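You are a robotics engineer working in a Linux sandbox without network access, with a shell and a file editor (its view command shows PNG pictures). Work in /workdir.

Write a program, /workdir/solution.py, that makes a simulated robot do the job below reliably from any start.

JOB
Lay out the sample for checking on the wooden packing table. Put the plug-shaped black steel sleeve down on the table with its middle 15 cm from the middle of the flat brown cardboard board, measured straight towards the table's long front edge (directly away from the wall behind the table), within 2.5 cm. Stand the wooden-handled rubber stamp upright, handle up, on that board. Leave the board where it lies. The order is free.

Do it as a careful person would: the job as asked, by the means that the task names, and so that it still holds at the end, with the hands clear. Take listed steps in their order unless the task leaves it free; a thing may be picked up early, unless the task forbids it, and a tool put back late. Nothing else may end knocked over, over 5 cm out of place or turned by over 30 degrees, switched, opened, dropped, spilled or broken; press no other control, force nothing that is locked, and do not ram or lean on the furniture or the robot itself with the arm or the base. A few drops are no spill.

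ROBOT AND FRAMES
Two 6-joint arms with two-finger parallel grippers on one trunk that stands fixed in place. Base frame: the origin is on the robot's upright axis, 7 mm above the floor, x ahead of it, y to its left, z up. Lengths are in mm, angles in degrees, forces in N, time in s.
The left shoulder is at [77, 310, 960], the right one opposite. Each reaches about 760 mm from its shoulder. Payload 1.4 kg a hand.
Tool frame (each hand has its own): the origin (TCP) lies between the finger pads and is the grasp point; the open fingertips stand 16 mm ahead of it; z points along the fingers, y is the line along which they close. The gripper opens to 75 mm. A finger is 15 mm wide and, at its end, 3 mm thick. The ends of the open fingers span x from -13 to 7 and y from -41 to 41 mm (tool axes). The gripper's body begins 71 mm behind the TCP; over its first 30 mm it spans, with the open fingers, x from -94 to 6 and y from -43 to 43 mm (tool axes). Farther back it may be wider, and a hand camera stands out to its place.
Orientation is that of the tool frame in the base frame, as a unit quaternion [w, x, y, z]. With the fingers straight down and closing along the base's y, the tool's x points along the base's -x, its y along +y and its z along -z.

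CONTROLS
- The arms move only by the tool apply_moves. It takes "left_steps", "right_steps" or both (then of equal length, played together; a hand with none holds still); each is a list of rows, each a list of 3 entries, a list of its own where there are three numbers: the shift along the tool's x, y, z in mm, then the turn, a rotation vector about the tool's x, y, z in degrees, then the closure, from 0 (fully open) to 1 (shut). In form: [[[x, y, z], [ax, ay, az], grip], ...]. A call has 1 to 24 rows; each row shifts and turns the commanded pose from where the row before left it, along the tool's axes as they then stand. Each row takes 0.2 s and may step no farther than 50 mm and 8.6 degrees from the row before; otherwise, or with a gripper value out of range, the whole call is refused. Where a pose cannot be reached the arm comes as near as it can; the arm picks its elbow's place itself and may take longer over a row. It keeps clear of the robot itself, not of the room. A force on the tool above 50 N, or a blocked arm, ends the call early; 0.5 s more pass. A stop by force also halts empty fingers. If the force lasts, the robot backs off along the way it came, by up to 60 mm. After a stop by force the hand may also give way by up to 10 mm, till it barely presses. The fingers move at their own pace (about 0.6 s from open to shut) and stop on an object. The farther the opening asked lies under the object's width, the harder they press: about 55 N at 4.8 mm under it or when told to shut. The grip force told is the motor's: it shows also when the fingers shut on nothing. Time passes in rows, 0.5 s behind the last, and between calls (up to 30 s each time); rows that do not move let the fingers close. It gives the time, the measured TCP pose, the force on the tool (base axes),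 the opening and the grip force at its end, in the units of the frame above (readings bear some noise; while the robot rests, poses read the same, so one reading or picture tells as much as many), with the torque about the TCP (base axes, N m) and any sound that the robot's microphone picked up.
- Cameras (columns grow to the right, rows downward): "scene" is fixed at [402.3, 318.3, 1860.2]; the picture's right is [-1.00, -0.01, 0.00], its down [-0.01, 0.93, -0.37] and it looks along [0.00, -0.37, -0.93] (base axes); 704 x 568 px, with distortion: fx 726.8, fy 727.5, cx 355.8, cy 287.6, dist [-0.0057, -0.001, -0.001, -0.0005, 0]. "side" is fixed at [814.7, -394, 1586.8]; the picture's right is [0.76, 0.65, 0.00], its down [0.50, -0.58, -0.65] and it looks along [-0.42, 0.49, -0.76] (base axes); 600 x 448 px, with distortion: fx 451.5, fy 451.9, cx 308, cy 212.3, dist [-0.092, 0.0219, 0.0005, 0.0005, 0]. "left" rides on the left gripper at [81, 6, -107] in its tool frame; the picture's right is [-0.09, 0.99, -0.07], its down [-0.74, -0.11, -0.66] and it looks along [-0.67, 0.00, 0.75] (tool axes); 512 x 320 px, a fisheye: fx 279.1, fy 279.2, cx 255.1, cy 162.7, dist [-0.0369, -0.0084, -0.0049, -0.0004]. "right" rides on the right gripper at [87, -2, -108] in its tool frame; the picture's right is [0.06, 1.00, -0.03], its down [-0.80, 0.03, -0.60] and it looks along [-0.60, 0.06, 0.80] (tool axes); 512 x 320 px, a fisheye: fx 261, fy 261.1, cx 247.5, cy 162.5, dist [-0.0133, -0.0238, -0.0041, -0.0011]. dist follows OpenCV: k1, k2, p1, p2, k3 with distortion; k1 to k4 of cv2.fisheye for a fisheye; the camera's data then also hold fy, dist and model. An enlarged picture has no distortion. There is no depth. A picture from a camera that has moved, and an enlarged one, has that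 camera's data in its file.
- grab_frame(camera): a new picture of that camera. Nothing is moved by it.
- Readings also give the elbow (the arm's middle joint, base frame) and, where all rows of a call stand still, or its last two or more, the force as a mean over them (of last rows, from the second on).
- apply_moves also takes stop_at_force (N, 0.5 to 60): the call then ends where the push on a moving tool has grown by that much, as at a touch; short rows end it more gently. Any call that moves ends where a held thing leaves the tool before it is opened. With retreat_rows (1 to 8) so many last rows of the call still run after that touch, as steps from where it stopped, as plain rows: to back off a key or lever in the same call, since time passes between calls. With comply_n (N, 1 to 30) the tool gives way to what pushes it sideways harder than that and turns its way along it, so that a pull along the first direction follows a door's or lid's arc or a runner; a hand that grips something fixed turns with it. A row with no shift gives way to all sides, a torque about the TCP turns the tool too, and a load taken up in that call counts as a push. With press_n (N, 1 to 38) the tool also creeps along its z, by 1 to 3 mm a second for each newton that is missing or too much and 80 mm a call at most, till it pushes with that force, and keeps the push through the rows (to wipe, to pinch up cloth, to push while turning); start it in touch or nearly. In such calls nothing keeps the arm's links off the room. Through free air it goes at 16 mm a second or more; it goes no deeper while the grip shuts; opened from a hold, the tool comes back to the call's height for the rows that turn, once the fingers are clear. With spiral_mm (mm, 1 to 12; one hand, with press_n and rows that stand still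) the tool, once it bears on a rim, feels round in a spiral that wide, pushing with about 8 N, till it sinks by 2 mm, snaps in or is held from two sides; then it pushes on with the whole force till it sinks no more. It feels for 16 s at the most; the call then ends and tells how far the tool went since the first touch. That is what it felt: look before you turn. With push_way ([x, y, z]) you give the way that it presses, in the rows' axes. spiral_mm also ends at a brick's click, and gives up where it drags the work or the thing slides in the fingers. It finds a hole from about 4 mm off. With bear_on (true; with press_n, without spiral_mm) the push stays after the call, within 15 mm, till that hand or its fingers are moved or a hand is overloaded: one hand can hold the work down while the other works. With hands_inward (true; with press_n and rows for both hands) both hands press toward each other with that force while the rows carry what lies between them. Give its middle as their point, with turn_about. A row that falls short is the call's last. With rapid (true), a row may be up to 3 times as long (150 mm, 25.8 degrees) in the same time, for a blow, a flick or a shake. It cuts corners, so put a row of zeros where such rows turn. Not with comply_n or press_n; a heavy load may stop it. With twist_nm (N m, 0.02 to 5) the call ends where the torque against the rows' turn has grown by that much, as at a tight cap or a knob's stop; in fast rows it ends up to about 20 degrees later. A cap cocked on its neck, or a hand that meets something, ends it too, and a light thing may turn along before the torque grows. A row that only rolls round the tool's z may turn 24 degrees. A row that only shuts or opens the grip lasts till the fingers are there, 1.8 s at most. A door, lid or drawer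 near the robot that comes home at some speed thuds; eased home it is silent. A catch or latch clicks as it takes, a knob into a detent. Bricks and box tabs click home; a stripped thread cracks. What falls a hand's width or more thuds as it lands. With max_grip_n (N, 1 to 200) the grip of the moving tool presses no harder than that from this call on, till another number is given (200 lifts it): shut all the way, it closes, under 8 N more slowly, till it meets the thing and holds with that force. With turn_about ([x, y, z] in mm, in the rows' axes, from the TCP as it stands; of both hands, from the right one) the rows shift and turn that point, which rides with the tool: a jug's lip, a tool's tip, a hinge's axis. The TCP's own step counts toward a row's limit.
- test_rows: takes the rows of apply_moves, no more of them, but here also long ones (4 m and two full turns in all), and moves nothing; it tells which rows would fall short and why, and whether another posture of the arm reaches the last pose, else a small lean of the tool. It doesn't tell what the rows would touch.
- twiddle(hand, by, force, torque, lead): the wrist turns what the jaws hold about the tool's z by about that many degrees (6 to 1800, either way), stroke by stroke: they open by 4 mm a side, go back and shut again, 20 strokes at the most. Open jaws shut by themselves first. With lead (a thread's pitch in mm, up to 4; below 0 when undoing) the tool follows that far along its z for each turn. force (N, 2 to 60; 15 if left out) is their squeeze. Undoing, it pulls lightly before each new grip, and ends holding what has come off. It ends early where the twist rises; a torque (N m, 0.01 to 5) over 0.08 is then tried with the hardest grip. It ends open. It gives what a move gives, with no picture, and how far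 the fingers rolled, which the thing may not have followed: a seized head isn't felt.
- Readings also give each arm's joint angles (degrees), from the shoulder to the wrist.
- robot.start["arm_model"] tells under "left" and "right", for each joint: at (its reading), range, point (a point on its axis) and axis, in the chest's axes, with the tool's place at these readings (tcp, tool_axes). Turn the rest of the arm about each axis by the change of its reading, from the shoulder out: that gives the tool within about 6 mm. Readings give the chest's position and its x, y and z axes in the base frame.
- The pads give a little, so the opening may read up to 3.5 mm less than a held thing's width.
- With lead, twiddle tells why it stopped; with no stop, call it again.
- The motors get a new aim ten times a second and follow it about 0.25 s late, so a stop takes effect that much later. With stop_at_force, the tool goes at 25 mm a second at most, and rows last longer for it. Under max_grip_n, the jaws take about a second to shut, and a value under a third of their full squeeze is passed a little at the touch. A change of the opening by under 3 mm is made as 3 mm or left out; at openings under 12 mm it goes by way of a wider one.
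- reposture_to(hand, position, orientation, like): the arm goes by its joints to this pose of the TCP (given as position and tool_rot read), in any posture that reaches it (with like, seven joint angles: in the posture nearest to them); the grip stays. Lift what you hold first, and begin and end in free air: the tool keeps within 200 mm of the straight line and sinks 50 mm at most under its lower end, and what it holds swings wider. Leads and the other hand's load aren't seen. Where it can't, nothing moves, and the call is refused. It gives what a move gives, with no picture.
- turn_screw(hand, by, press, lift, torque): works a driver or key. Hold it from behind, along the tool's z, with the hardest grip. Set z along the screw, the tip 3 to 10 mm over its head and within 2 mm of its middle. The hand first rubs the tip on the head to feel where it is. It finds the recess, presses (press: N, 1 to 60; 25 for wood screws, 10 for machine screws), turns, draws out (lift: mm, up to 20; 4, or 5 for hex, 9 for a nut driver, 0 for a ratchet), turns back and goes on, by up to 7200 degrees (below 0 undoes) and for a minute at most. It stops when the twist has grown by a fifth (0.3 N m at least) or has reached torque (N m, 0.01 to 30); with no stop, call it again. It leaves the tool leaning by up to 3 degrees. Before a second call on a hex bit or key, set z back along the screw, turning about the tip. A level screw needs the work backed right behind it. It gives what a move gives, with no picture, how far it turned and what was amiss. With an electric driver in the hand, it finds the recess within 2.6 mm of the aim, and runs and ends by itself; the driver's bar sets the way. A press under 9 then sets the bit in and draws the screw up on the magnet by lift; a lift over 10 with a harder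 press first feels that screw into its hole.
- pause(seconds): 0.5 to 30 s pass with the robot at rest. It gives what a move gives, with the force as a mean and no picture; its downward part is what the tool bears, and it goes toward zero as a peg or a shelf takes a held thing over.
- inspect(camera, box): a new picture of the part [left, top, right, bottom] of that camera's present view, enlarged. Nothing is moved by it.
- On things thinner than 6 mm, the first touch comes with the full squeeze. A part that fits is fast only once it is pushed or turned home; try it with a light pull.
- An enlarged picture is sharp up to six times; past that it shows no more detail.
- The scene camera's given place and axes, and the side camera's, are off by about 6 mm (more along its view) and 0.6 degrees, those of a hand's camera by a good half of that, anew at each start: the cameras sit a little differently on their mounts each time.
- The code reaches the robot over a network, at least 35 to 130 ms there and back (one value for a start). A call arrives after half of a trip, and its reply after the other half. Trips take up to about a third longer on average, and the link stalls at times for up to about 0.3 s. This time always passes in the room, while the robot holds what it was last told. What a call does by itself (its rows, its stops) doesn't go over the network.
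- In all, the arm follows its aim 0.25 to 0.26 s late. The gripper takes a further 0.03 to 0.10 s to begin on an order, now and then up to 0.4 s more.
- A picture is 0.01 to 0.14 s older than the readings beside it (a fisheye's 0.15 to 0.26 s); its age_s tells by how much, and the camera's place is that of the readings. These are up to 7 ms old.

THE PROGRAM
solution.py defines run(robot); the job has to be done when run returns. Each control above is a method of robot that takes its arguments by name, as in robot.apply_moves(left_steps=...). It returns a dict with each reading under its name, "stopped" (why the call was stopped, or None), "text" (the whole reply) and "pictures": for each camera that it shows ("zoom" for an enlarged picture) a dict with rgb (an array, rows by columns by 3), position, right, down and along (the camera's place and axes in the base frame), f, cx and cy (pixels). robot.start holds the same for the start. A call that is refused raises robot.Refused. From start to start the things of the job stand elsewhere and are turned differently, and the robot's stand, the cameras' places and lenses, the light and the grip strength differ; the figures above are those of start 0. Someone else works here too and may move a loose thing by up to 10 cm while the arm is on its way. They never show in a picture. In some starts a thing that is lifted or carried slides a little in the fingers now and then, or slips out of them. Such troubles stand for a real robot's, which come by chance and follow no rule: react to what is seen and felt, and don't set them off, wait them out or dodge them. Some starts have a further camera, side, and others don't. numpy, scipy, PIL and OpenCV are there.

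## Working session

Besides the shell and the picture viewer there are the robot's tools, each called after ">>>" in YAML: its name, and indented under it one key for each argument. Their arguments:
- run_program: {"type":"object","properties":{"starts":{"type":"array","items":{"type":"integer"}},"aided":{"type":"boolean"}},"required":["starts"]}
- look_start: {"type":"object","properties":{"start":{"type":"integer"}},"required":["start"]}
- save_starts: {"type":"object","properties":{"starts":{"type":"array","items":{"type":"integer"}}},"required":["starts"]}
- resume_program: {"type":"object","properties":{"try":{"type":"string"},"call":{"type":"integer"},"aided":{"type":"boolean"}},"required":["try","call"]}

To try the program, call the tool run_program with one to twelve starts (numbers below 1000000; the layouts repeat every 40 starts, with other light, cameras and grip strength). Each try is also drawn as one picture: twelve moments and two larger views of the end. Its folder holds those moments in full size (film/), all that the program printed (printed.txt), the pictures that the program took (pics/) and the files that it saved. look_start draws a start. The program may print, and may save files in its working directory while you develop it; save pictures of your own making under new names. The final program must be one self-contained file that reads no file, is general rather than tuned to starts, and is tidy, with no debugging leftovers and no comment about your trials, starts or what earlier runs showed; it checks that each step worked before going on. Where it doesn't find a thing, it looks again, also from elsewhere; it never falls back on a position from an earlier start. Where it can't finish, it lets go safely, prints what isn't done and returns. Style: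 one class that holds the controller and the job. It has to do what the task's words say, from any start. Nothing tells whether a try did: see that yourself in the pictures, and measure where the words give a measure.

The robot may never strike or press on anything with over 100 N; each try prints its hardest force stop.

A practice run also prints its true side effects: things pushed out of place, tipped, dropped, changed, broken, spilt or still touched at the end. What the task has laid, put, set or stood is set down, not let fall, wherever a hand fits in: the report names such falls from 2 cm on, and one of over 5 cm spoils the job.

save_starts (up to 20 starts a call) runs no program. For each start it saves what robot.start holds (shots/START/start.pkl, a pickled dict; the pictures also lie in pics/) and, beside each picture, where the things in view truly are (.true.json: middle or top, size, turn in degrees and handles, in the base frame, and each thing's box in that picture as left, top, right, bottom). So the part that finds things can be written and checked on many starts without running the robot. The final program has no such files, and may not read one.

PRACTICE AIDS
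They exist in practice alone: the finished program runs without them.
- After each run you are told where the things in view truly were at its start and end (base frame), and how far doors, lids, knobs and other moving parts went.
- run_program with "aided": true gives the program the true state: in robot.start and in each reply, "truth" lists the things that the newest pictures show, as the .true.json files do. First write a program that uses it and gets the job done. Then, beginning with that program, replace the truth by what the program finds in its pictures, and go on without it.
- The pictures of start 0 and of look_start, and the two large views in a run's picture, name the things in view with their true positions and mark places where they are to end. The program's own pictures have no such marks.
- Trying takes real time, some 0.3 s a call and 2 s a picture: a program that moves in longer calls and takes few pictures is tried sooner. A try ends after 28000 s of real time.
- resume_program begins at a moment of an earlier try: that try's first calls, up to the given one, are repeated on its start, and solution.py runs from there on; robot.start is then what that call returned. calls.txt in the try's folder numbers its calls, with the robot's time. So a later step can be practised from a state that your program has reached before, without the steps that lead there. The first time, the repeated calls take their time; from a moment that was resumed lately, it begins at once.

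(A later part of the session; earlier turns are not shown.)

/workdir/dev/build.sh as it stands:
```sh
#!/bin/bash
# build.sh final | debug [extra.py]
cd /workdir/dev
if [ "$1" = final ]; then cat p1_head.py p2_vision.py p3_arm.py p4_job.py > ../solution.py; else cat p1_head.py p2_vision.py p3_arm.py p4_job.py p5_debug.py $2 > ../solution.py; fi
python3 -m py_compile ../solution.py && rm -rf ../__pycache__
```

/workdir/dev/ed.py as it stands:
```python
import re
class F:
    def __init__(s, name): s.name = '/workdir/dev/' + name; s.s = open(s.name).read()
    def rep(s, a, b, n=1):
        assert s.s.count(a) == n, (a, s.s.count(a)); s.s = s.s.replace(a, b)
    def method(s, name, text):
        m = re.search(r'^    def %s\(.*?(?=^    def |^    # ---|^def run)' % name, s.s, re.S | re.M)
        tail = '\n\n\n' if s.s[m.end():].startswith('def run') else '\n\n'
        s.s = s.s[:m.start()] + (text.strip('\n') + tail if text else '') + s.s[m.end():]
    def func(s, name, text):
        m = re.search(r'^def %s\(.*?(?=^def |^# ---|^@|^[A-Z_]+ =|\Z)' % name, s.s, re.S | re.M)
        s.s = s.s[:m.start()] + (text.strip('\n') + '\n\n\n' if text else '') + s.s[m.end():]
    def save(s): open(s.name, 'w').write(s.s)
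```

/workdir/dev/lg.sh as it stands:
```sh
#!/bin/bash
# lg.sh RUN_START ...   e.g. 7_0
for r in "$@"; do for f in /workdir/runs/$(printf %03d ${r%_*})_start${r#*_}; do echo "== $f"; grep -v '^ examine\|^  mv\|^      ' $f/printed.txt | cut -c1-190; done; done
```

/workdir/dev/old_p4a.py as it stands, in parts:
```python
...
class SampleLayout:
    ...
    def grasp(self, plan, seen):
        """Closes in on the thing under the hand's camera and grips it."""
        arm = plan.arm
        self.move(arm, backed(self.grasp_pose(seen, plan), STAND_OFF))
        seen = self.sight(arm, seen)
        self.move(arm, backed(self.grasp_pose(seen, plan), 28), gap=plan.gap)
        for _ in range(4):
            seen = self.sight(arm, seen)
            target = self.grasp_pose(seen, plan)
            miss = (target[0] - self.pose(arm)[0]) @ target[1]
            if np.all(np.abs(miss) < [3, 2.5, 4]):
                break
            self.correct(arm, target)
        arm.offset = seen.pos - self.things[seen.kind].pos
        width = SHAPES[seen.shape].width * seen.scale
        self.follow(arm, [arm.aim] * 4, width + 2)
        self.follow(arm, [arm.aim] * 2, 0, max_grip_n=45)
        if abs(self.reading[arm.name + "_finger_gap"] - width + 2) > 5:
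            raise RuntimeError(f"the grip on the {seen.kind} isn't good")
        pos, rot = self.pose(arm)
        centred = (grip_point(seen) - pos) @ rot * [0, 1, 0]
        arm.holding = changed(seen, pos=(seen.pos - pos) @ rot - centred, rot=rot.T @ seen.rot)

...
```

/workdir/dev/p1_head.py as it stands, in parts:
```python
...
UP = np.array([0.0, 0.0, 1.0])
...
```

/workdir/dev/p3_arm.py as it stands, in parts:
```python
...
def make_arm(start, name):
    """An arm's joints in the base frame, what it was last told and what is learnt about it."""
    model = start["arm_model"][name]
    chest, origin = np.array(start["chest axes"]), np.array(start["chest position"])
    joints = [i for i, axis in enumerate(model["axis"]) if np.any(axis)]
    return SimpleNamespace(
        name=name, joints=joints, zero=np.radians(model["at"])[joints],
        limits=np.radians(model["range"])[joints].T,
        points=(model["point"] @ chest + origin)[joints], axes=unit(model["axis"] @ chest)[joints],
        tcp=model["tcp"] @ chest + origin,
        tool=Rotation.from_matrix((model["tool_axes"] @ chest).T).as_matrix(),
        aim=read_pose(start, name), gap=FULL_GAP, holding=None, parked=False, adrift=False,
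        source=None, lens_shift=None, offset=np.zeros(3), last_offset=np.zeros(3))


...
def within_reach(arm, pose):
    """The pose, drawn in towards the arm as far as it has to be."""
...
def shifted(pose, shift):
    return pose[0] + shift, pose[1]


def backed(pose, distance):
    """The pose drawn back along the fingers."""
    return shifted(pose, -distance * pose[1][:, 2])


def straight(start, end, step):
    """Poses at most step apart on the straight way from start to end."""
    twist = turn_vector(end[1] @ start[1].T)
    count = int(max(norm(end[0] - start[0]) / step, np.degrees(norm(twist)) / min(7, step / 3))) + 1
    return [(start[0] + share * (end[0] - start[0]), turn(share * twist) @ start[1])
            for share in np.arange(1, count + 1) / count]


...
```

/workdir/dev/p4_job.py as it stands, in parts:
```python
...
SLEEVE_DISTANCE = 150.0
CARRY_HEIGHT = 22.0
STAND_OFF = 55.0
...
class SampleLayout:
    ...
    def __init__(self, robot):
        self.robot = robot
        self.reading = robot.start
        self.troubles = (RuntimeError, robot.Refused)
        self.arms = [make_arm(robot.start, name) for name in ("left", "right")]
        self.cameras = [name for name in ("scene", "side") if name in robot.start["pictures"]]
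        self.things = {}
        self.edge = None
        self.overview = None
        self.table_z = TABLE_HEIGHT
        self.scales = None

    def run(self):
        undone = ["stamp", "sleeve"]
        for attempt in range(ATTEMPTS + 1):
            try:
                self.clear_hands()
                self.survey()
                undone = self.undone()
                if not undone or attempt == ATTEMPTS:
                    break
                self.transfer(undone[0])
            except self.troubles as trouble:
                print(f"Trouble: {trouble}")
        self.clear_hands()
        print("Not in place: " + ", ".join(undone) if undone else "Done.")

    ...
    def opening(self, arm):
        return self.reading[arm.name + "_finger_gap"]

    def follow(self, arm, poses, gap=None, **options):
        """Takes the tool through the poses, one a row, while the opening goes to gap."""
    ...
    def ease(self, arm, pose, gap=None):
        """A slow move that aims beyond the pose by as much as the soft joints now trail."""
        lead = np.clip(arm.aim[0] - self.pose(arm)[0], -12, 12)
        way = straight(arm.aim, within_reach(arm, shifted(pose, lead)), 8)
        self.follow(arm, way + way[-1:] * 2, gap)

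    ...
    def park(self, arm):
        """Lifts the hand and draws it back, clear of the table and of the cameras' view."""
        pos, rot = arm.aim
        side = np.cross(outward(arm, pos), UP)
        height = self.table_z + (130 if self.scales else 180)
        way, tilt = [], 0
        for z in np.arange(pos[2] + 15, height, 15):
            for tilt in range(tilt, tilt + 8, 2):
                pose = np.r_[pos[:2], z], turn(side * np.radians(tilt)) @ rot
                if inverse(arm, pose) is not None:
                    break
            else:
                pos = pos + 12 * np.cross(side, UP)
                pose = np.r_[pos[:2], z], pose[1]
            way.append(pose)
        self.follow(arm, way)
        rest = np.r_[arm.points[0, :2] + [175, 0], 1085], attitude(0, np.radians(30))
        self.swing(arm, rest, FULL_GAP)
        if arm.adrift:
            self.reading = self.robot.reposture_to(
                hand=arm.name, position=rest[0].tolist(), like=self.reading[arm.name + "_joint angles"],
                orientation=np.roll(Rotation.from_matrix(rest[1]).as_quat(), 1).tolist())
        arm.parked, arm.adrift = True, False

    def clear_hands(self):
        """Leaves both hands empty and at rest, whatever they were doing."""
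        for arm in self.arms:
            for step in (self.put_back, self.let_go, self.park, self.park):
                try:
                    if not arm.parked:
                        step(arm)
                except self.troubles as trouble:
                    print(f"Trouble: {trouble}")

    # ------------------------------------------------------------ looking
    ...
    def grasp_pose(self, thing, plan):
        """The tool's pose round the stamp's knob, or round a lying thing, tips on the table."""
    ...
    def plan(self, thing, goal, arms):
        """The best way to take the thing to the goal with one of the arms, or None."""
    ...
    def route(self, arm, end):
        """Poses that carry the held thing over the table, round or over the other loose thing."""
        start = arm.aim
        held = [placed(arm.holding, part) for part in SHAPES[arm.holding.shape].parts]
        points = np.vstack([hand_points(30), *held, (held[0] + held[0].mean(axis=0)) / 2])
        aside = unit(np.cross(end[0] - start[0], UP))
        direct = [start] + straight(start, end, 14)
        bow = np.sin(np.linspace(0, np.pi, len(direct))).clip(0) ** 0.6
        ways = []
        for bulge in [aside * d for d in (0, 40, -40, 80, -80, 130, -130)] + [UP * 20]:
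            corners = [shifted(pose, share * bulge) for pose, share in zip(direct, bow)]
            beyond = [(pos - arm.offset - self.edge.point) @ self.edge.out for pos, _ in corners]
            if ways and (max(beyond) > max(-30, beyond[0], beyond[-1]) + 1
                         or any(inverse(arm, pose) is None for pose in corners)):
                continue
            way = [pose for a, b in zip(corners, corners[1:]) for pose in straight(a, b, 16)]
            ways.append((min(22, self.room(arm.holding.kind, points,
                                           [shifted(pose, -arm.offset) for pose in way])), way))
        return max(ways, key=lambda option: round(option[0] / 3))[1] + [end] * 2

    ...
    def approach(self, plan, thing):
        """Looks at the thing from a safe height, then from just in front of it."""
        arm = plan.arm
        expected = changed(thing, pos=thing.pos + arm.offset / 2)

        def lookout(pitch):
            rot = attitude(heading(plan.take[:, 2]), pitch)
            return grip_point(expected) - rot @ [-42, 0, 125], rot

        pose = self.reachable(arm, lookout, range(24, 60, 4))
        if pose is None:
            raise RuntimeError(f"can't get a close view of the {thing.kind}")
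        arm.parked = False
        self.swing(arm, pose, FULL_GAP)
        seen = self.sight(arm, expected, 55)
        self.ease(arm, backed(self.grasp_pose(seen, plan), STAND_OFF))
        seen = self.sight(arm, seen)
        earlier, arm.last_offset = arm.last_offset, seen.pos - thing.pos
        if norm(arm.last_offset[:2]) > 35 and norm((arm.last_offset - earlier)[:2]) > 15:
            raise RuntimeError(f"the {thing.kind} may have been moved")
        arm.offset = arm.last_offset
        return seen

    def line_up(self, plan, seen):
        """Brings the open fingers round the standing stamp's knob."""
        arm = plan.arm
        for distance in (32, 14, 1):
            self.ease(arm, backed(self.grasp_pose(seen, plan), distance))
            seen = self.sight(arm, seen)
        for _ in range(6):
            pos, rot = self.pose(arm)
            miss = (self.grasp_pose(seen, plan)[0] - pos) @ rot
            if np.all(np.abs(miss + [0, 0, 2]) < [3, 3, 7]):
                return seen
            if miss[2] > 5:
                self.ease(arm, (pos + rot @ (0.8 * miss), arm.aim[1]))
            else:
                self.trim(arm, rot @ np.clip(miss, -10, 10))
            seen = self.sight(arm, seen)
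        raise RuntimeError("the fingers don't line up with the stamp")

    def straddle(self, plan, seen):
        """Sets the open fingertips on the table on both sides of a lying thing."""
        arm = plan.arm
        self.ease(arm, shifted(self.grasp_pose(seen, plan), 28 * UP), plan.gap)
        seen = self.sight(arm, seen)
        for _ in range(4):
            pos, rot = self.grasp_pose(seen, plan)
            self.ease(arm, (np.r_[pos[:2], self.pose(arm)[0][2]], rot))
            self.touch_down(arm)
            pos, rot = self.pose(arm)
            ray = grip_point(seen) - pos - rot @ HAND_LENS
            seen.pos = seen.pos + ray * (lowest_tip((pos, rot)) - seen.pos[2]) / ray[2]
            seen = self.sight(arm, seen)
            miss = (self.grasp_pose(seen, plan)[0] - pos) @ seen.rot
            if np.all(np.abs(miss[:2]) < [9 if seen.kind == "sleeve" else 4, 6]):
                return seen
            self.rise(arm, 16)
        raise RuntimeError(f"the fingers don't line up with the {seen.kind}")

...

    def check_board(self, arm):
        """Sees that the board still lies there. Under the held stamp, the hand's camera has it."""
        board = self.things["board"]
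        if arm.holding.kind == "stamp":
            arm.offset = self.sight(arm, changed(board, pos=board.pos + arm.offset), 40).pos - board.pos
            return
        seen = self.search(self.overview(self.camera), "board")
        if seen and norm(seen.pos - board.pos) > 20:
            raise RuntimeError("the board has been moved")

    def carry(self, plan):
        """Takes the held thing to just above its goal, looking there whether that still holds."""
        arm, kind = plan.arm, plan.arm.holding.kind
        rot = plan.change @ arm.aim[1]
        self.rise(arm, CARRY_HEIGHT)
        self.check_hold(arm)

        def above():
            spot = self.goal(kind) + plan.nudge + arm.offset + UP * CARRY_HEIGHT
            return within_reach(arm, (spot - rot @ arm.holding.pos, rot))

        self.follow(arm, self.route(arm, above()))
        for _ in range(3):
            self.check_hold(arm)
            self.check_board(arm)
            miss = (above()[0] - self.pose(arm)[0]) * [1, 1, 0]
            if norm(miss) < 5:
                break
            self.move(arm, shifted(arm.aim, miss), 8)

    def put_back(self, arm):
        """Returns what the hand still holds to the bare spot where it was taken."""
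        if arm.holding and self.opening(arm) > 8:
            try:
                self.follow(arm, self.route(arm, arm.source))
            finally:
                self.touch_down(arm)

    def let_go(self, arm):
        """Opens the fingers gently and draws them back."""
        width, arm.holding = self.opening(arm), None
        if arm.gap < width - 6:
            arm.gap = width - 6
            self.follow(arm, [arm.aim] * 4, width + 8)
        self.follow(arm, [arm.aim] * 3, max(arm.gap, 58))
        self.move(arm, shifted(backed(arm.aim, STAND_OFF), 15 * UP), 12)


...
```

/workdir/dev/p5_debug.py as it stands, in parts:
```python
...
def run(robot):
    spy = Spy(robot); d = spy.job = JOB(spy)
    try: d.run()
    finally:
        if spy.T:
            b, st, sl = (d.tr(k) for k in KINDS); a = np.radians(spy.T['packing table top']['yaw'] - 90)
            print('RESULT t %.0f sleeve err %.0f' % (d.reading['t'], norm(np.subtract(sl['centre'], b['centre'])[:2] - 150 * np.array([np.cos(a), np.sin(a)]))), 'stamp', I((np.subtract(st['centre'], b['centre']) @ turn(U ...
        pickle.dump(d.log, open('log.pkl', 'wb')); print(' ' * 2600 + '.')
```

>>> run_program:
  starts: [2,1,4,9]
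  aided: true

```text
start 2: the program crashed; ended at 11 s after 6 calls; force stops 0; side effects: none; picture: runs/008_start2/film.png
truly, at the start (base frame, mm): steel sleeve middle [618.0, 79.0, 888.0], turned 162.0 degrees; packing table top top [665.0, -137.0, 877.0], turned -94.0 degrees; rubber stamp middle [549.0, -234.0, 915.0], turned 111.0 degrees; cardboard offcut middle [598.0, -90.0, 879.0], turned 86.0 degrees; cardboard crumb middle [388.0, -494.0, 879.0], turned -153.0 degrees; cardboard crumb middle [439.0, -488.0, 879.0], turned -106.0 degrees; cardboard crumb middle [485.0, -432.0, 879.0], turned -146.0 degrees; cardboard crumb middle [504.0, -473.0, 879.0], turned 97.0 degrees; cardboard crumb middle [497.0, -355.0, 879.0], turned 91.0 degrees; batch card middle [462.0, -638.0, 878.0], turned -141.0 degrees; cardboard crumb middle [514.0, -396.0, 879.0], turned -147.0 degrees; shop scale tare button middle [640.0, 237.0, 940.0], slid to -0.0 (shut 0.0, open 2.0); shop scale middle [690.0, 381.0, 1082.0], turned -42.0 degrees
truly, at the end (base frame, mm): steel sleeve middle [618.0, 79.0, 888.0], turned 162.0 degrees; packing table top top [665.0, -137.0, 877.0], turned -94.0 degrees; rubber stamp middle [549.0, -234.0, 915.0], turned 111.0 degrees; cardboard offcut middle [598.0, -90.0, 879.0], turned 86.0 degrees; cardboard crumb middle [388.0, -494.0, 879.0], turned -153.0 degrees; cardboard crumb middle [497.0, -355.0, 879.0], turned 91.0 degrees; cardboard crumb middle [439.0, -488.0, 879.0], turned -106.0 degrees; cardboard crumb middle [485.0, -432.0, 879.0], turned -146.0 degrees; cardboard crumb middle [514.0, -396.0, 879.0], turned -147.0 degrees; cardboard crumb middle [504.0, -473.0, 879.0], turned 97.0 degrees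; shop scale tare button middle [640.0, 237.0, 940.0], slid to -0.0 (shut 0.0, open 2.0)
truly, parts that move: shop scale tare button slides from 0 (shut) to 2 (open) mm: -0 at the start, -0 to -0 on the way, -0 at the end
                                                                                                                                                                                                                                                                                                                                                                                                                                                                                                                                                                                                                                                                                                                                                                                                                                                                                                                                                                                                                                                                                                                                                                                                                                                                                                                                                                                                                                                                                                                                                                                                                                                                                                                                                                                                                       .
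Traceback (most recent call last):
  File "solution.py", line 1227, in run
    try: d.run()
         ~~~~~^^
  File "solution.py", line 658, in run
    self.survey()
    ~~~~~~~~~~~^^
  File "solution.py", line 1209, in survey
    super().survey(*a, **k)
    ~~~~~~~~~~~~~~^^^^^^^^^
  File "solution.py", line 860, in survey
    for view in self.overviews():
                ~~~~~~~~~~~~~~^^
  File "solution.py", line 842, in overviews
    yield from map(self.overview, self.cameras)
TypeError: 'NoneType' object is not callable

start 1: the program crashed; ended at 11 s after 6 calls; force stops 0; side effects: none; picture: runs/008_start1/film.png
truly, at the start (base frame, mm): steel sleeve middle [639.0, 211.0, 923.0], turned 179.0 degrees; packing table top top [694.0, -61.0, 911.0], turned -92.0 degrees; rubber stamp middle [416.0, -123.0, 951.0], turned 159.0 degrees; cardboard offcut middle [612.0, -29.0, 913.0], turned 88.0 degrees; cardboard crumb middle [422.0, -450.0, 913.0], turned -151.0 degrees; cardboard crumb middle [474.0, -441.0, 913.0], turned -104.0 degrees; batch card middle [451.0, -589.0, 912.0], turned -96.0 degrees; shop scale tare button middle [538.0, 469.0, 977.0], slid to -0.0 (shut 0.0, open 2.0); cardboard crumb middle [519.0, -380.0, 913.0], turned -144.0 degrees; cardboard crumb middle [540.0, -422.0, 913.0], turned 99.0 degrees; cardboard crumb middle [548.0, -340.0, 913.0], turned -145.0 degrees; cardboard crumb middle [529.0, -298.0, 913.0], turned 93.0 degrees; shop scale middle [698.0, 465.0, 1126.0], turned -114.0 degrees
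truly, at the end (base frame, mm): steel sleeve middle [639.0, 211.0, 923.0], turned 179.0 degrees; packing table top top [694.0, -61.0, 911.0], turned -92.0 degrees; rubber stamp middle [416.0, -123.0, 951.0], turned 159.0 degrees; cardboard offcut middle [612.0, -29.0, 913.0], turned 88.0 degrees; cardboard crumb middle [422.0, -450.0, 913.0], turned -151.0 degrees; cardboard crumb middle [474.0, -441.0, 913.0], turned -104.0 degrees; cardboard crumb middle [529.0, -298.0, 913.0], turned 93.0 degrees; cardboard crumb middle [519.0, -380.0, 913.0], turned -144.0 degrees; cardboard crumb middle [548.0, -340.0, 913.0], turned -145.0 degrees; shop scale tare button middle [538.0, 469.0, 977.0], slid to -0.0 (shut 0.0, open 2.0); cardboard crumb middle [540.0, -422.0, 913.0], turned 99.0 degrees; batch card middle [451.0, -589.0, 912.0], turned -96.0 degrees
truly, parts that move: shop scale tare button slides from 0 (shut) to 2 (open) mm: -0 at the start, -0 to -0 on the way, -0 at the end
                                                                                                                                                                                                                                                                                                                                                                                                                                                                                                                                                                                                                                                                                                                                                                                                                                                                                                                                                                                                                                                                                                                                                                                                                                                                                                                                                                                                                                                   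                                                                                                                                                                                                                                                                                                                                                                    .
Traceback (most recent call last):
  File "solution.py", line 1227, in run
    try: d.run()
         ~~~~~^^
  File "solution.py", line 658, in run
    self.survey()
    ~~~~~~~~~~~^^
  File "solution.py", line 1209, in survey
    super().survey(*a, **k)
    ~~~~~~~~~~~~~~^^^^^^^^^
  File "solution.py", line 860, in survey
    for view in self.overviews():
                ~~~~~~~~~~~~~~^^
  File "solution.py", line 842, in overviews
    yield from map(self.overview, self.cameras)
TypeError: 'NoneType' object is not callable

start 4: the program crashed; ended at 10 s after 6 calls; force stops 0; side effects: none; picture: runs/008_start4/film.png
truly, at the start (base frame, mm): steel sleeve middle [461.0, -31.0, 864.0], turned -180.0 degrees; packing table top top [680.0, -23.0, 852.0], turned -90.0 degrees; rubber stamp middle [468.0, -289.0, 890.0], turned 127.0 degrees; cardboard offcut middle [686.0, 7.0, 854.0], turned 90.0 degrees; shop scale tare button middle [504.0, 369.0, 914.0], slid to -0.0 (shut 0.0, open 2.0); cardboard crumb middle [434.0, -394.0, 854.0], turned -149.0 degrees; cardboard crumb middle [531.0, -250.0, 854.0], turned 95.0 degrees; cardboard crumb middle [523.0, -327.0, 854.0], turned -142.0 degrees; cardboard crumb middle [483.0, -385.0, 854.0], turned -102.0 degrees; cardboard crumb middle [550.0, -288.0, 854.0], turned -143.0 degrees; cardboard crumb middle [545.0, -365.0, 854.0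], turned 101.0 degrees; shop scale middle [652.0, 396.0, 1055.0], turned -102.0 degrees; batch card middle [461.0, -524.0, 853.0], turned -132.0 degrees
truly, at the end (base frame, mm): steel sleeve middle [461.0, -31.0, 864.0], turned -180.0 degrees; packing table top top [680.0, -23.0, 852.0], turned -90.0 degrees; rubber stamp middle [468.0, -289.0, 890.0], turned 127.0 degrees; cardboard offcut middle [686.0, 7.0, 854.0], turned 90.0 degrees; cardboard crumb middle [434.0, -394.0, 854.0], turned -149.0 degrees; shop scale tare button middle [504.0, 369.0, 914.0], slid to -0.0 (shut 0.0, open 2.0); cardboard crumb middle [483.0, -385.0, 854.0], turned -102.0 degrees; cardboard crumb middle [523.0, -327.0, 854.0], turned -142.0 degrees; cardboard crumb middle [531.0, -250.0, 854.0], turned 95.0 degrees; cardboard crumb middle [550.0, -288.0, 854.0], turned -143.0 degrees; cardboard crumb middle [545.0, -365.0, 854.0], turned 101.0 degrees; batch card middle [461.0, -524.0, 853.0], turned -132.0 degrees
truly, parts that move: shop scale tare button slides from 0 (shut) to 2 (open) mm: -0 at the start, -0 to -0 on the way, -0 at the end
                                                                                                                                                                                                                                                                                                                                                                                                                                                                                                                                                                                                                                                                                                                                                                                                                                                                                                                                                                                                                                                                                                                                                                                                                                                                                        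                                                                                                                                                                                                                                                                                                                                                                                                                                                                                                                               .
Traceback (most recent call last):
  File "solution.py", line 1227, in run
    try: d.run()
         ~~~~~^^
  File "solution.py", line 658, in run
    self.survey()
    ~~~~~~~~~~~^^
  File "solution.py", line 1209, in survey
    super().survey(*a, **k)
    ~~~~~~~~~~~~~~^^^^^^^^^
  File "solution.py", line 860, in survey
    for view in self.overviews():
                ~~~~~~~~~~~~~~^^
  File "solution.py", line 842, in overviews
    yield from map(self.overview, self.cameras)
TypeError: 'NoneType' object is not callable

start 9: the program crashed; ended at 16 s after 8 calls; force stops 0; side effects: none; picture: runs/008_start9/film.png
truly, at the start (base frame, mm): steel sleeve middle [689.0, -219.0, 922.0], turned 149.0 degrees; packing table top top [639.0, -503.0, 910.0], turned -129.0 degrees; rubber stamp middle [461.0, -356.0, 950.0], turned 27.0 degrees; cardboard offcut middle [606.0, -575.0, 912.0], turned 51.0 degrees; cardboard crumb middle [366.0, -592.0, 912.0], turned 56.0 degrees; cardboard crumb middle [355.0, -636.0, 912.0], turned 178.0 degrees; cardboard crumb middle [309.0, -651.0, 912.0], turned 179.0 degrees; cardboard crumb middle [190.0, -648.0, 912.0], turned 172.0 degrees; cardboard crumb middle [237.0, -672.0, 912.0],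 turned -141.0 degrees
truly, at the end (base frame, mm): steel sleeve middle [689.0, -219.0, 922.0], turned 149.0 degrees; packing table top top [639.0, -503.0, 910.0], turned -129.0 degrees; rubber stamp middle [461.0, -356.0, 950.0], turned 27.0 degrees; cardboard offcut middle [606.0, -575.0, 912.0], turned 51.0 degrees; cardboard crumb middle [366.0, -592.0, 912.0], turned 56.0 degrees; cardboard crumb middle [190.0, -648.0, 912.0], turned 172.0 degrees; cardboard crumb middle [355.0, -636.0, 912.0], turned 178.0 degrees; cardboard crumb middle [309.0, -651.0, 912.0], turned 179.0 degrees; cardboard crumb middle [237.0, -672.0, 912.0], turned -141.0 degrees; cardboard crumb middle [300.0, -697.0, 912.0], turned 62.0 degrees
                                                                                                                                                                                                                                                                                                                                                                                                                                                                                                                                                                                                                                                                                                                                                                                                                                                                                                                                                                                                                                                                                                                                                                                                                                                                                                                                                                                                                                                                                                                                                                                                                                                                                                                            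                                                                                           .
Traceback (most recent call last):
  File "solution.py", line 1227, in run
    try: d.run()
         ~~~~~^^
  File "solution.py", line 658, in run
    self.survey()
    ~~~~~~~~~~~^^
  File "solution.py", line 1209, in survey
    super().survey(*a, **k)
    ~~~~~~~~~~~~~~^^^^^^^^^
  File "solution.py", line 860, in survey
    for view in self.overviews():
                ~~~~~~~~~~~~~~^^
  File "solution.py", line 842, in overviews
    yield from map(self.overview, self.cameras)
TypeError: 'NoneType' object is not callable
```

```bash
cd /workdir/dev && sed -i 's/        self.overview = None/        self.camera = None/' p4_job.py && ./build.sh debug; python3 -m pyflakes ../solution.py 2>&1 | head
```

```text
python3.13: No module named pyflakes
```

>>> run_program:
  starts: [2]
  aided: true

```text
start 2: the program ran to its end; ended at 116 s after 95 calls; force stops 0; side effects: none; picture: runs/009_start2/film.png
truly, at the start (base frame, mm): steel sleeve middle [618.0, 79.0, 888.0], turned 162.0 degrees; packing table top top [665.0, -137.0, 877.0], turned -94.0 degrees; rubber stamp middle [549.0, -234.0, 915.0], turned 111.0 degrees; cardboard offcut middle [598.0, -90.0, 879.0], turned 86.0 degrees; cardboard crumb middle [388.0, -494.0, 879.0], turned -153.0 degrees; cardboard crumb middle [439.0, -488.0, 879.0], turned -106.0 degrees; cardboard crumb middle [485.0, -432.0, 879.0], turned -146.0 degrees; cardboard crumb middle [504.0, -473.0, 879.0], turned 97.0 degrees; cardboard crumb middle [497.0, -355.0, 879.0], turned 91.0 degrees; batch card middle [462.0, -638.0, 878.0], turned -141.0 degrees; cardboard crumb middle [514.0, -396.0,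 879.0], turned -147.0 degrees; shop scale tare button middle [640.0, 237.0, 940.0], slid to -0.0 (shut 0.0, open 2.0); shop scale middle [690.0, 381.0, 1082.0], turned -42.0 degrees
truly, at the end (base frame, mm): steel sleeve middle [461.0, -77.0, 888.0], turned 137.0 degrees; packing table top top [665.0, -137.0, 877.0], turned -94.0 degrees; rubber stamp middle [599.0, -85.0, 920.0], turned 100.0 degrees; cardboard offcut middle [598.0, -90.0, 879.0], turned 86.0 degrees; cardboard crumb middle [388.0, -494.0, 879.0], turned -153.0 degrees; cardboard crumb middle [497.0, -355.0, 879.0], turned 91.0 degrees; cardboard crumb middle [439.0, -488.0, 879.0], turned -106.0 degrees; cardboard crumb middle [485.0, -432.0, 879.0], turned -146.0 degrees; cardboard crumb middle [514.0, -396.0, 879.0], turned -147.0 degrees; cardboard crumb middle [504.0, -473.0, 879.0], turned 97.0 degrees; shop scale tare button middle [640.0, 237.0, 940.0], slid to -0.0 (shut 0.0, open 2.0)
truly, parts that move: shop scale tare button slides from 0 (shut) to 2 (open) mm: -0 at the start, -0 to -0 on the way, -0 at the end
                                                                                                                                                                                                                                                                                                                                                                                                                                                                                                                                                                                                                                                                                                                                                                                                                                                                                                                                                                                                                                                                                                                                                                                                                                                                                                                            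                                                                                                                                                                                                                                                                                                                                                                                                                                                                                                                                                                                                                                                                                                                                                                                                                                                                                                                                                                                                                                                                                                                                                                                                                                                                      .
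```

```bash
cd /workdir/dev && ./lg.sh 9_2
```

```text
== /workdir/runs/009_start2
Trouble: the left arm can't reach
Trouble: the right arm can't reach
SURVEY c10 scene dz -7 dout 0.3 | board (12 6) m0.75 | stamp (9 4) m0.87 | sleeve (10 8) m0.90 sl.err (168 161) st.err (-148 44)
PLAN c10 stamp right pitch 44 az 33 turn -12 short 0 nudge 0 cost 50 lens None 0.4s
 sight #4 stamp jump (-16 2 2) m0.85 up (3 -1) tool (-38 8 121) err (-8 7 -5) foot 0 tilt 0
 sight #5 stamp jump (5 -4 0) m0.80 up (0 -2) tool (-3 -2 48) err (-3 2 -5) foot 0 tilt 0
PLAN c14 stamp right pitch 42 az 33 turn -12 short 0 nudge 0 cost 48 lens [-0.4  0.1  1. ] 0.3s
 sight #6 stamp jump (4 3 -1) m0.91 up (2 -0) tool (-4 -2 43) err (1 5 -6) foot 0 tilt 0
 sight #7 stamp jump (0 -2 2) m0.91 up (2 -0) tool (-4 -3 13) err (1 3 -4) foot 0 tilt 0
 sight #8 stamp jump (-0 -1 0) m0.91 up (3 0) tool (-2 0 2) err (1 2 -4) foot 0 tilt 0
 held #9 stamp jump (-0 1 -0) m0.95 up (4 -0) tool (2 0 1) err (1 1 -2) foot 19 tilt 2
 held #10 stamp jump (-0 -0 0) m0.95 up (2 -1) tool (2 0 -0) err (2 -1 -2) foot 28 tilt 1
 held #11 board jump (-0 -5 -2) m0.71 up (2 -0) tool (63 -2 62) err (3 -1 -6) foot 0 tilt 0
 TOUCH from 964 dz (0 -4 -9 -16 -18 -22 -24 -24 -24 -24) lag 15 drift (1 1)
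  resting (601 -86 920) foot 881.0 tilt 1
SURVEY c47 scene dz -7 dout 0.3 | board (12 6) m0.75 | stamp (11 6) m0.68 | sleeve (10 8) m0.91 sl.err (168 161) st.err (5 0)
PLAN c47 sleeve left pitch 36 az -18 turn -25 short 0 nudge 0 cost 49 lens None 0.2s
 sight #17 sleeve jump (10 -23 7) m0.78 up (-3 0) tool (-57 -19 127) err (20 -14 1) foot 0 tilt 0
 sight #18 sleeve jump (-9 3 5) m0.80 up (-3 1) tool (7 2 56) err (11 -11 6) foot 0 tilt 0
PLAN c52 sleeve left pitch 39 az -18 turn -25 short 0 nudge 0 cost 57 lens [-1.8  3.6  2.2] 0.1s
 sight #19 sleeve jump (-2 3 6) m0.84 up (-3 1) tool (10 2 18) err (9 -8 12) foot 0 tilt 0
 TOUCH from 913 dz (-6 -8 -9 -10 -10 -10 -10 -11 -8) lag 14 drift (1 -1)
 sight #20 sleeve jump (-2 1 -6) m0.83 up (-2 1) tool (5 3 9) err (7 -7 7) foot 0 tilt 0
 held #21 sleeve jump (-2 0 2) m0.91 up (-0 0) tool (6 -0 5) err (6 -5 11) foot 19 tilt 2
 held #22 sleeve jump (-1 0 -0) m0.94 up (0 0) tool (6 -0 5) err (-0 -13 14) foot 0 tilt 3
 check #24 scene board (609 -83 870) 0.85 -> board (610 -84 870) m0.75 s0.992
 TOUCH from 910 dz (-1 -1 -1 -2 -2 -2 -2 -2 -2 -2 -1) lag 23 drift (4 -5)
  resting (461 -76 890) foot 877.0 tilt 2
SURVEY c95 scene dz -7 dout 0.3 | board (12 6) m0.75 | stamp (11 6) m0.68 | sleeve (8 7) m0.94 sl.err (9 4) st.err (5 0)
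Done.
RESULT t 114 sleeve err 13 stamp (5 -1) relyaw 14.0 tilt 0
```

```bash
cd /workdir/runs && grep -h '^  mv.*\(rise\|carry\)\|held' 009_start2/printed.txt 007_start0/printed.txt | cut -c1-150
```

```text
  mv c23 31 r carry/rise 4 (555 -231 957) lag (-2 -1 -9) F (-4 -1 -2) g 29.6
  mv c24 32 r carry/rise 2 (555 -231 966) lag (-2 -1 -10) F (-2 0 -3) g 29.6
 held #9 stamp jump (-0 1 -0) m0.95 up (4 -0) tool (2 0 1) err (1 1 -2) foot 19 tilt 2
  mv c26 36 r _run_code/carry 13 (606 -87 962) lag (-1 -1 2) F (-7 -3 -2) g 29.6
 held #10 stamp jump (-0 -0 0) m0.95 up (2 -1) tool (2 0 -0) err (2 -1 -2) foot 28 tilt 1
 held #11 board jump (-0 -5 -2) m0.71 up (2 -0) tool (63 -2 62) err (3 -1 -6) foot 0 tilt 0
  mv c68 85 l carry/rise 4 (623 73 927) lag (-6 0 -6) F (-10 3 -4) g 22.8
  mv c69 86 l carry/rise 1 (623 73 933) lag (-5 0 -6) F (3 -2 -0) g 22.8
 held #21 sleeve jump (-2 0 2) m0.91 up (-0 0) tool (6 -0 5) err (6 -5 11) foot 19 tilt 2
  mv c71 90 l _run_code/carry 19 (458 -89 925) lag (-0 4 -15) F (4 -4 -2) g 22.8
 held #22 sleeve jump (-1 0 -0) m0.94 up (0 0) tool (6 -0 5) err (-0 -13 14) foot 0 tilt 3
  mv c36 32 r carry/rise 3 (439 -174 907) lag (-2 0 -8) F (-0 0 -3) g 29.4
  mv c37 34 r carry/rise 2 (439 -174 915) lag (-2 -1 -8) F (1 2 -3) g 29.4
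 held #24 stamp jump (2 -0 -0) m0.85 up (7 1) tool (-2 -0 1) err (5 -8 -17) foot 21 tilt 1
  mv c39 39 r _run_code/carry 23 (701 -60 912) lag (0 2 0) F (-12 -4 0) g 29.4
 held #25 stamp jump (-1 -1 -1) m0.85 up (-1 1) tool (3 0 -5) err (-7 -16 -8) foot 16 tilt 3
  mv c101 92 r carry/rise 4 (379 123 876) lag (-3 -2 -9) F (-3 -4 -3) g 22.7
  mv c102 92 r carry/rise 2 (379 123 885) lag (-3 -3 -11) F (-3 -6 -4) g 22.4
 held #52 sleeve jump (-1 0 0) m0.83 up (0 0) tool (-1 -0 5) err (-0 -20 -2) foot 16 tilt 2
  mv c104 98 r _run_code/carry 22 (544 -89 877) lag (-5 -2 -7) F (-7 -2 -2) g 22.4
 held #53 sleeve jump (2 1 0) m0.60 up (0 0) tool (-4 1 6) err (-3 -11 -5) foot 13 tilt 5
```

```bash
cd /workdir/dev && python3 - <<'EOF'
from ed import F
f = F('p4_job.py')
f.rep("CARRY_HEIGHT = 22.0", "CARRY_HEIGHT = 27.0")
f.method('ease', '''
    def glide(self, arm, poses, gap=None):
        """Follows the poses, aiming beyond them by as much as the soft joints now trail."""
        lead = np.clip(arm.aim[0] - self.pose(arm)[0], -12, [12, 12, 18])
        way = [arm.aim]
        for pose in poses:
            way += straight(way[-1], within_reach(arm, shifted(pose, lead)), 8 if len(poses) == 1 else 16)
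        self.follow(arm, way[1:] + way[-1:] * 2, gap)
''')
f.s = f.s.replace("self.ease(arm, backed(self.grasp_pose(seen, plan), STAND_OFF))", "arm.engaged = True\n        self.glide(arm, [backed(self.grasp_pose(seen, plan), STAND_OFF)])")
f.rep("self.ease(arm, backed(self.grasp_pose(seen, plan), distance))", "self.glide(arm, [backed(self.grasp_pose(seen, plan), distance)])")
f.rep("self.ease(arm, (pos + rot @ (0.8 * miss), arm.aim[1]))", "self.glide(arm, [(pos + rot @ (0.8 * miss), arm.aim[1])])")
f.rep("self.ease(arm, shifted(self.grasp_pose(seen, plan), 28 * UP), plan.gap)", "self.glide(arm, [shifted(self.grasp_pose(seen, plan), 28 * UP)], plan.gap)")
f.rep("self.ease(arm, (np.r_[pos[:2], self.pose(arm)[0][2]], rot))", "self.glide(arm, [(np.r_[pos[:2], self.pose(arm)[0][2]], rot)])")
f.s = f.s.replace("def glide(self, arm, poses, gap=None):", "def glide(self, arm, *poses, gap=None, step=8):").replace("8 if len(poses) == 1 else 16", "step")
import re
f.s = re.sub(r"self\.glide\(arm, \[(.*)\](, plan.gap)?\)", lambda m: "self.glide(arm, %s%s)" % (m[1], ", gap=plan.gap" if m[2] else ""), f.s)
f.rep("        start = arm.aim\n", "        start = self.pose(arm)[0], arm.aim[1]\n")
f.rep("[1] + [end] * 2", "[1]")
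f.rep("        self.follow(arm, self.route(arm, above()))\n", "        self.convey(arm, above())\n")
f.rep("self.follow(arm, self.route(arm, arm.source))", "self.convey(arm, arm.source)")
f.rep('''    def check_board(self, arm):''', '''    def convey(self, arm, end):
        """Carries the held thing low over the table, in legs, so that the arm's sag is made up for."""
        way = self.route(arm, end)
        for first in range(0, len(way), 4):
            self.glide(arm, *way[first:first + 4], step=17)

    def check_board(self, arm):''')
f.method('clear_hands', '''
    def clear_hands(self):
        """Leaves both hands empty and at rest, whatever they were doing."""
        for arm in self.arms:
            for step in [self.put_back, self.let_go] * arm.engaged + [self.park] * 2:
                try:
                    step(arm)
                except self.troubles as trouble:
                    print(f"Trouble: {trouble}")
''')
f.rep('''cameras' view."""
        pos, rot = arm.aim
''', '''cameras' view."""
        if arm.parked:
            return
        pos, rot = arm.aim
''')
f.rep("width, arm.holding = self.opening(arm), None", "width, arm.holding, arm.engaged = self.opening(arm), None, False")
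f.save()
f = F('p3_arm.py')
f.rep('''holding=None, parked=False, adrift=False,
        source=None, lens_shift=None,''', '''parked=False, engaged=False, adrift=False,
        holding=None, source=None, lens_shift=None,''')
f.save()
EOF
sed -i "s/; print(' ' \* 2600 + '.')/; print('.' + ' ' * 2600)/" p5_debug.py; ./build.sh debug; grep -n 'glide\|ease' p4_job.py
```

```text
78:    def glide(self, arm, *poses, gap=None, step=8):
419:        self.glide(arm, backed(self.grasp_pose(seen, plan), STAND_OFF))
431:            self.glide(arm, backed(self.grasp_pose(seen, plan), distance))
439:                self.glide(arm, (pos + rot @ (0.8 * miss), arm.aim[1]))
448:        self.glide(arm, shifted(self.grasp_pose(seen, plan), 28 * UP), gap=plan.gap)
452:            self.glide(arm, (np.r_[pos[:2], self.pose(arm)[0][2]], rot))
492:            self.glide(arm, *way[first:first + 4], step=17)
```

>>> run_program:
  starts: [1,4,9]
  aided: true

```text
start 1: the program ran to its end; ended at 179 s after 163 calls; force stops 0; side effects: none; picture: runs/010_start1/film.png
truly, at the start (base frame, mm): steel sleeve middle [639.0, 211.0, 923.0], turned 179.0 degrees; packing table top top [694.0, -61.0, 911.0], turned -92.0 degrees; rubber stamp middle [416.0, -123.0, 951.0], turned 159.0 degrees; cardboard offcut middle [612.0, -29.0, 913.0], turned 88.0 degrees; cardboard crumb middle [422.0, -450.0, 913.0], turned -151.0 degrees; cardboard crumb middle [474.0, -441.0, 913.0], turned -104.0 degrees; batch card middle [451.0, -589.0, 912.0], turned -96.0 degrees; shop scale tare button middle [538.0, 469.0, 977.0], slid to -0.0 (shut 0.0, open 2.0); cardboard crumb middle [519.0, -380.0, 913.0], turned -144.0 degrees; cardboard crumb middle [540.0, -422.0, 913.0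], turned 99.0 degrees; cardboard crumb middle [548.0, -340.0, 913.0], turned -145.0 degrees; cardboard crumb middle [529.0, -298.0, 913.0], turned 93.0 degrees; shop scale middle [698.0, 465.0, 1126.0], turned -114.0 degrees
truly, at the end (base frame, mm): steel sleeve middle [470.0, -32.0, 923.0], turned 142.0 degrees; packing table top top [694.0, -61.0, 911.0], turned -92.0 degrees; rubber stamp middle [625.0, -20.0, 956.0], turned 159.0 degrees; cardboard offcut middle [612.0, -29.0, 913.0], turned 88.0 degrees; cardboard crumb middle [422.0, -450.0, 913.0], turned -151.0 degrees; cardboard crumb middle [474.0, -441.0, 913.0], turned -104.0 degrees; cardboard crumb middle [529.0, -298.0, 913.0], turned 93.0 degrees; cardboard crumb middle [519.0, -380.0, 913.0], turned -144.0 degrees; cardboard crumb middle [548.0, -340.0, 913.0], turned -145.0 degrees; shop scale tare button middle [538.0, 469.0, 977.0], slid to -0.0 (shut 0.0, open 2.0); cardboard crumb middle [540.0, -422.0, 913.0], turned 99.0 degrees; batch card middle [451.0, -589.0, 912.0], turned -96.0 degrees
truly, parts that move: shop scale tare button slides from 0 (shut) to 2 (open) mm: -0 at the start, -0 to -0 on the way, -0 at the end

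start 4: the program ran to its end; ended at 126 s after 109 calls; force stops 0; side effects: none; picture: runs/010_start4/film.png
truly, at the start (base frame, mm): steel sleeve middle [461.0, -31.0, 864.0], turned -180.0 degrees; packing table top top [680.0, -23.0, 852.0], turned -90.0 degrees; rubber stamp middle [468.0, -289.0, 890.0], turned 127.0 degrees; cardboard offcut middle [686.0, 7.0, 854.0], turned 90.0 degrees; shop scale tare button middle [504.0, 369.0, 914.0], slid to -0.0 (shut 0.0, open 2.0); cardboard crumb middle [434.0, -394.0, 854.0], turned -149.0 degrees; cardboard crumb middle [531.0, -250.0, 854.0], turned 95.0 degrees; cardboard crumb middle [523.0, -327.0, 854.0], turned -142.0 degrees; cardboard crumb middle [483.0, -385.0, 854.0], turned -102.0 degrees; cardboard crumb middle [550.0, -288.0, 854.0], turned -143.0 degrees; cardboard crumb middle [545.0, -365.0, 854.0], turned 101.0 degrees; shop scale middle [652.0, 396.0, 1055.0], turned -102.0 degrees; batch card middle [461.0, -524.0, 853.0], turned -132.0 degrees
truly, at the end (base frame, mm): steel sleeve middle [545.0, -3.0, 864.0], turned 148.0 degrees; packing table top top [680.0, -23.0, 852.0], turned -90.0 degrees; rubber stamp middle [694.0, 1.0, 894.0], turned 151.0 degrees; cardboard offcut middle [692.0, 10.0, 854.0], turned 90.0 degrees; cardboard crumb middle [434.0, -394.0, 854.0], turned -149.0 degrees; shop scale tare button middle [504.0, 369.0, 914.0], slid to -0.0 (shut 0.0, open 2.0); cardboard crumb middle [483.0, -385.0, 854.0], turned -102.0 degrees; cardboard crumb middle [523.0, -327.0, 854.0], turned -142.0 degrees; cardboard crumb middle [531.0, -250.0, 854.0], turned 95.0 degrees; cardboard crumb middle [550.0, -288.0, 854.0], turned -143.0 degrees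; cardboard crumb middle [545.0, -365.0, 854.0], turned 101.0 degrees; batch card middle [461.0, -524.0, 853.0], turned -132.0 degrees
truly, parts that move: shop scale tare button slides from 0 (shut) to 2 (open) mm: -0 at the start, -0 to -0 on the way, -0 at the end

start 9: the program ran to its end; ended at 451 s after 396 calls; force stops 0; side effects: none; picture: runs/010_start9/film.png
truly, at the start (base frame, mm): steel sleeve middle [689.0, -219.0, 922.0], turned 149.0 degrees; packing table top top [639.0, -503.0, 910.0], turned -129.0 degrees; rubber stamp middle [461.0, -356.0, 950.0], turned 27.0 degrees; cardboard offcut middle [606.0, -575.0, 912.0], turned 51.0 degrees; cardboard crumb middle [366.0, -592.0, 912.0], turned 56.0 degrees; cardboard crumb middle [355.0, -636.0, 912.0], turned 178.0 degrees; cardboard crumb middle [309.0, -651.0, 912.0], turned 179.0 degrees; cardboard crumb middle [190.0, -648.0, 912.0], turned 172.0 degrees; cardboard crumb middle [237.0, -672.0, 912.0], turned -141.0 degrees
truly, at the end (base frame, mm): steel sleeve middle [689.0, -219.0, 922.0], turned 149.0 degrees; packing table top top [639.0, -503.0, 910.0], turned -129.0 degrees; rubber stamp middle [511.0, -430.0, 950.0], turned 44.0 degrees; cardboard offcut middle [606.0, -575.0, 912.0], turned 51.0 degrees; cardboard crumb middle [366.0, -592.0, 912.0], turned 56.0 degrees; cardboard crumb middle [190.0, -648.0, 912.0], turned 172.0 degrees; cardboard crumb middle [355.0, -636.0, 912.0], turned 178.0 degrees; cardboard crumb middle [309.0, -651.0, 912.0], turned 179.0 degrees; cardboard crumb middle [237.0, -672.0, 912.0], turned -141.0 degrees; cardboard crumb middle [300.0, -697.0, 912.0], turned 62.0 degrees
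truly, parts that move: shop scale tare button slides from 0 (shut) to 2 (open) mm: -0 at the start, -0 to -0 on the way, -0 at the end
```

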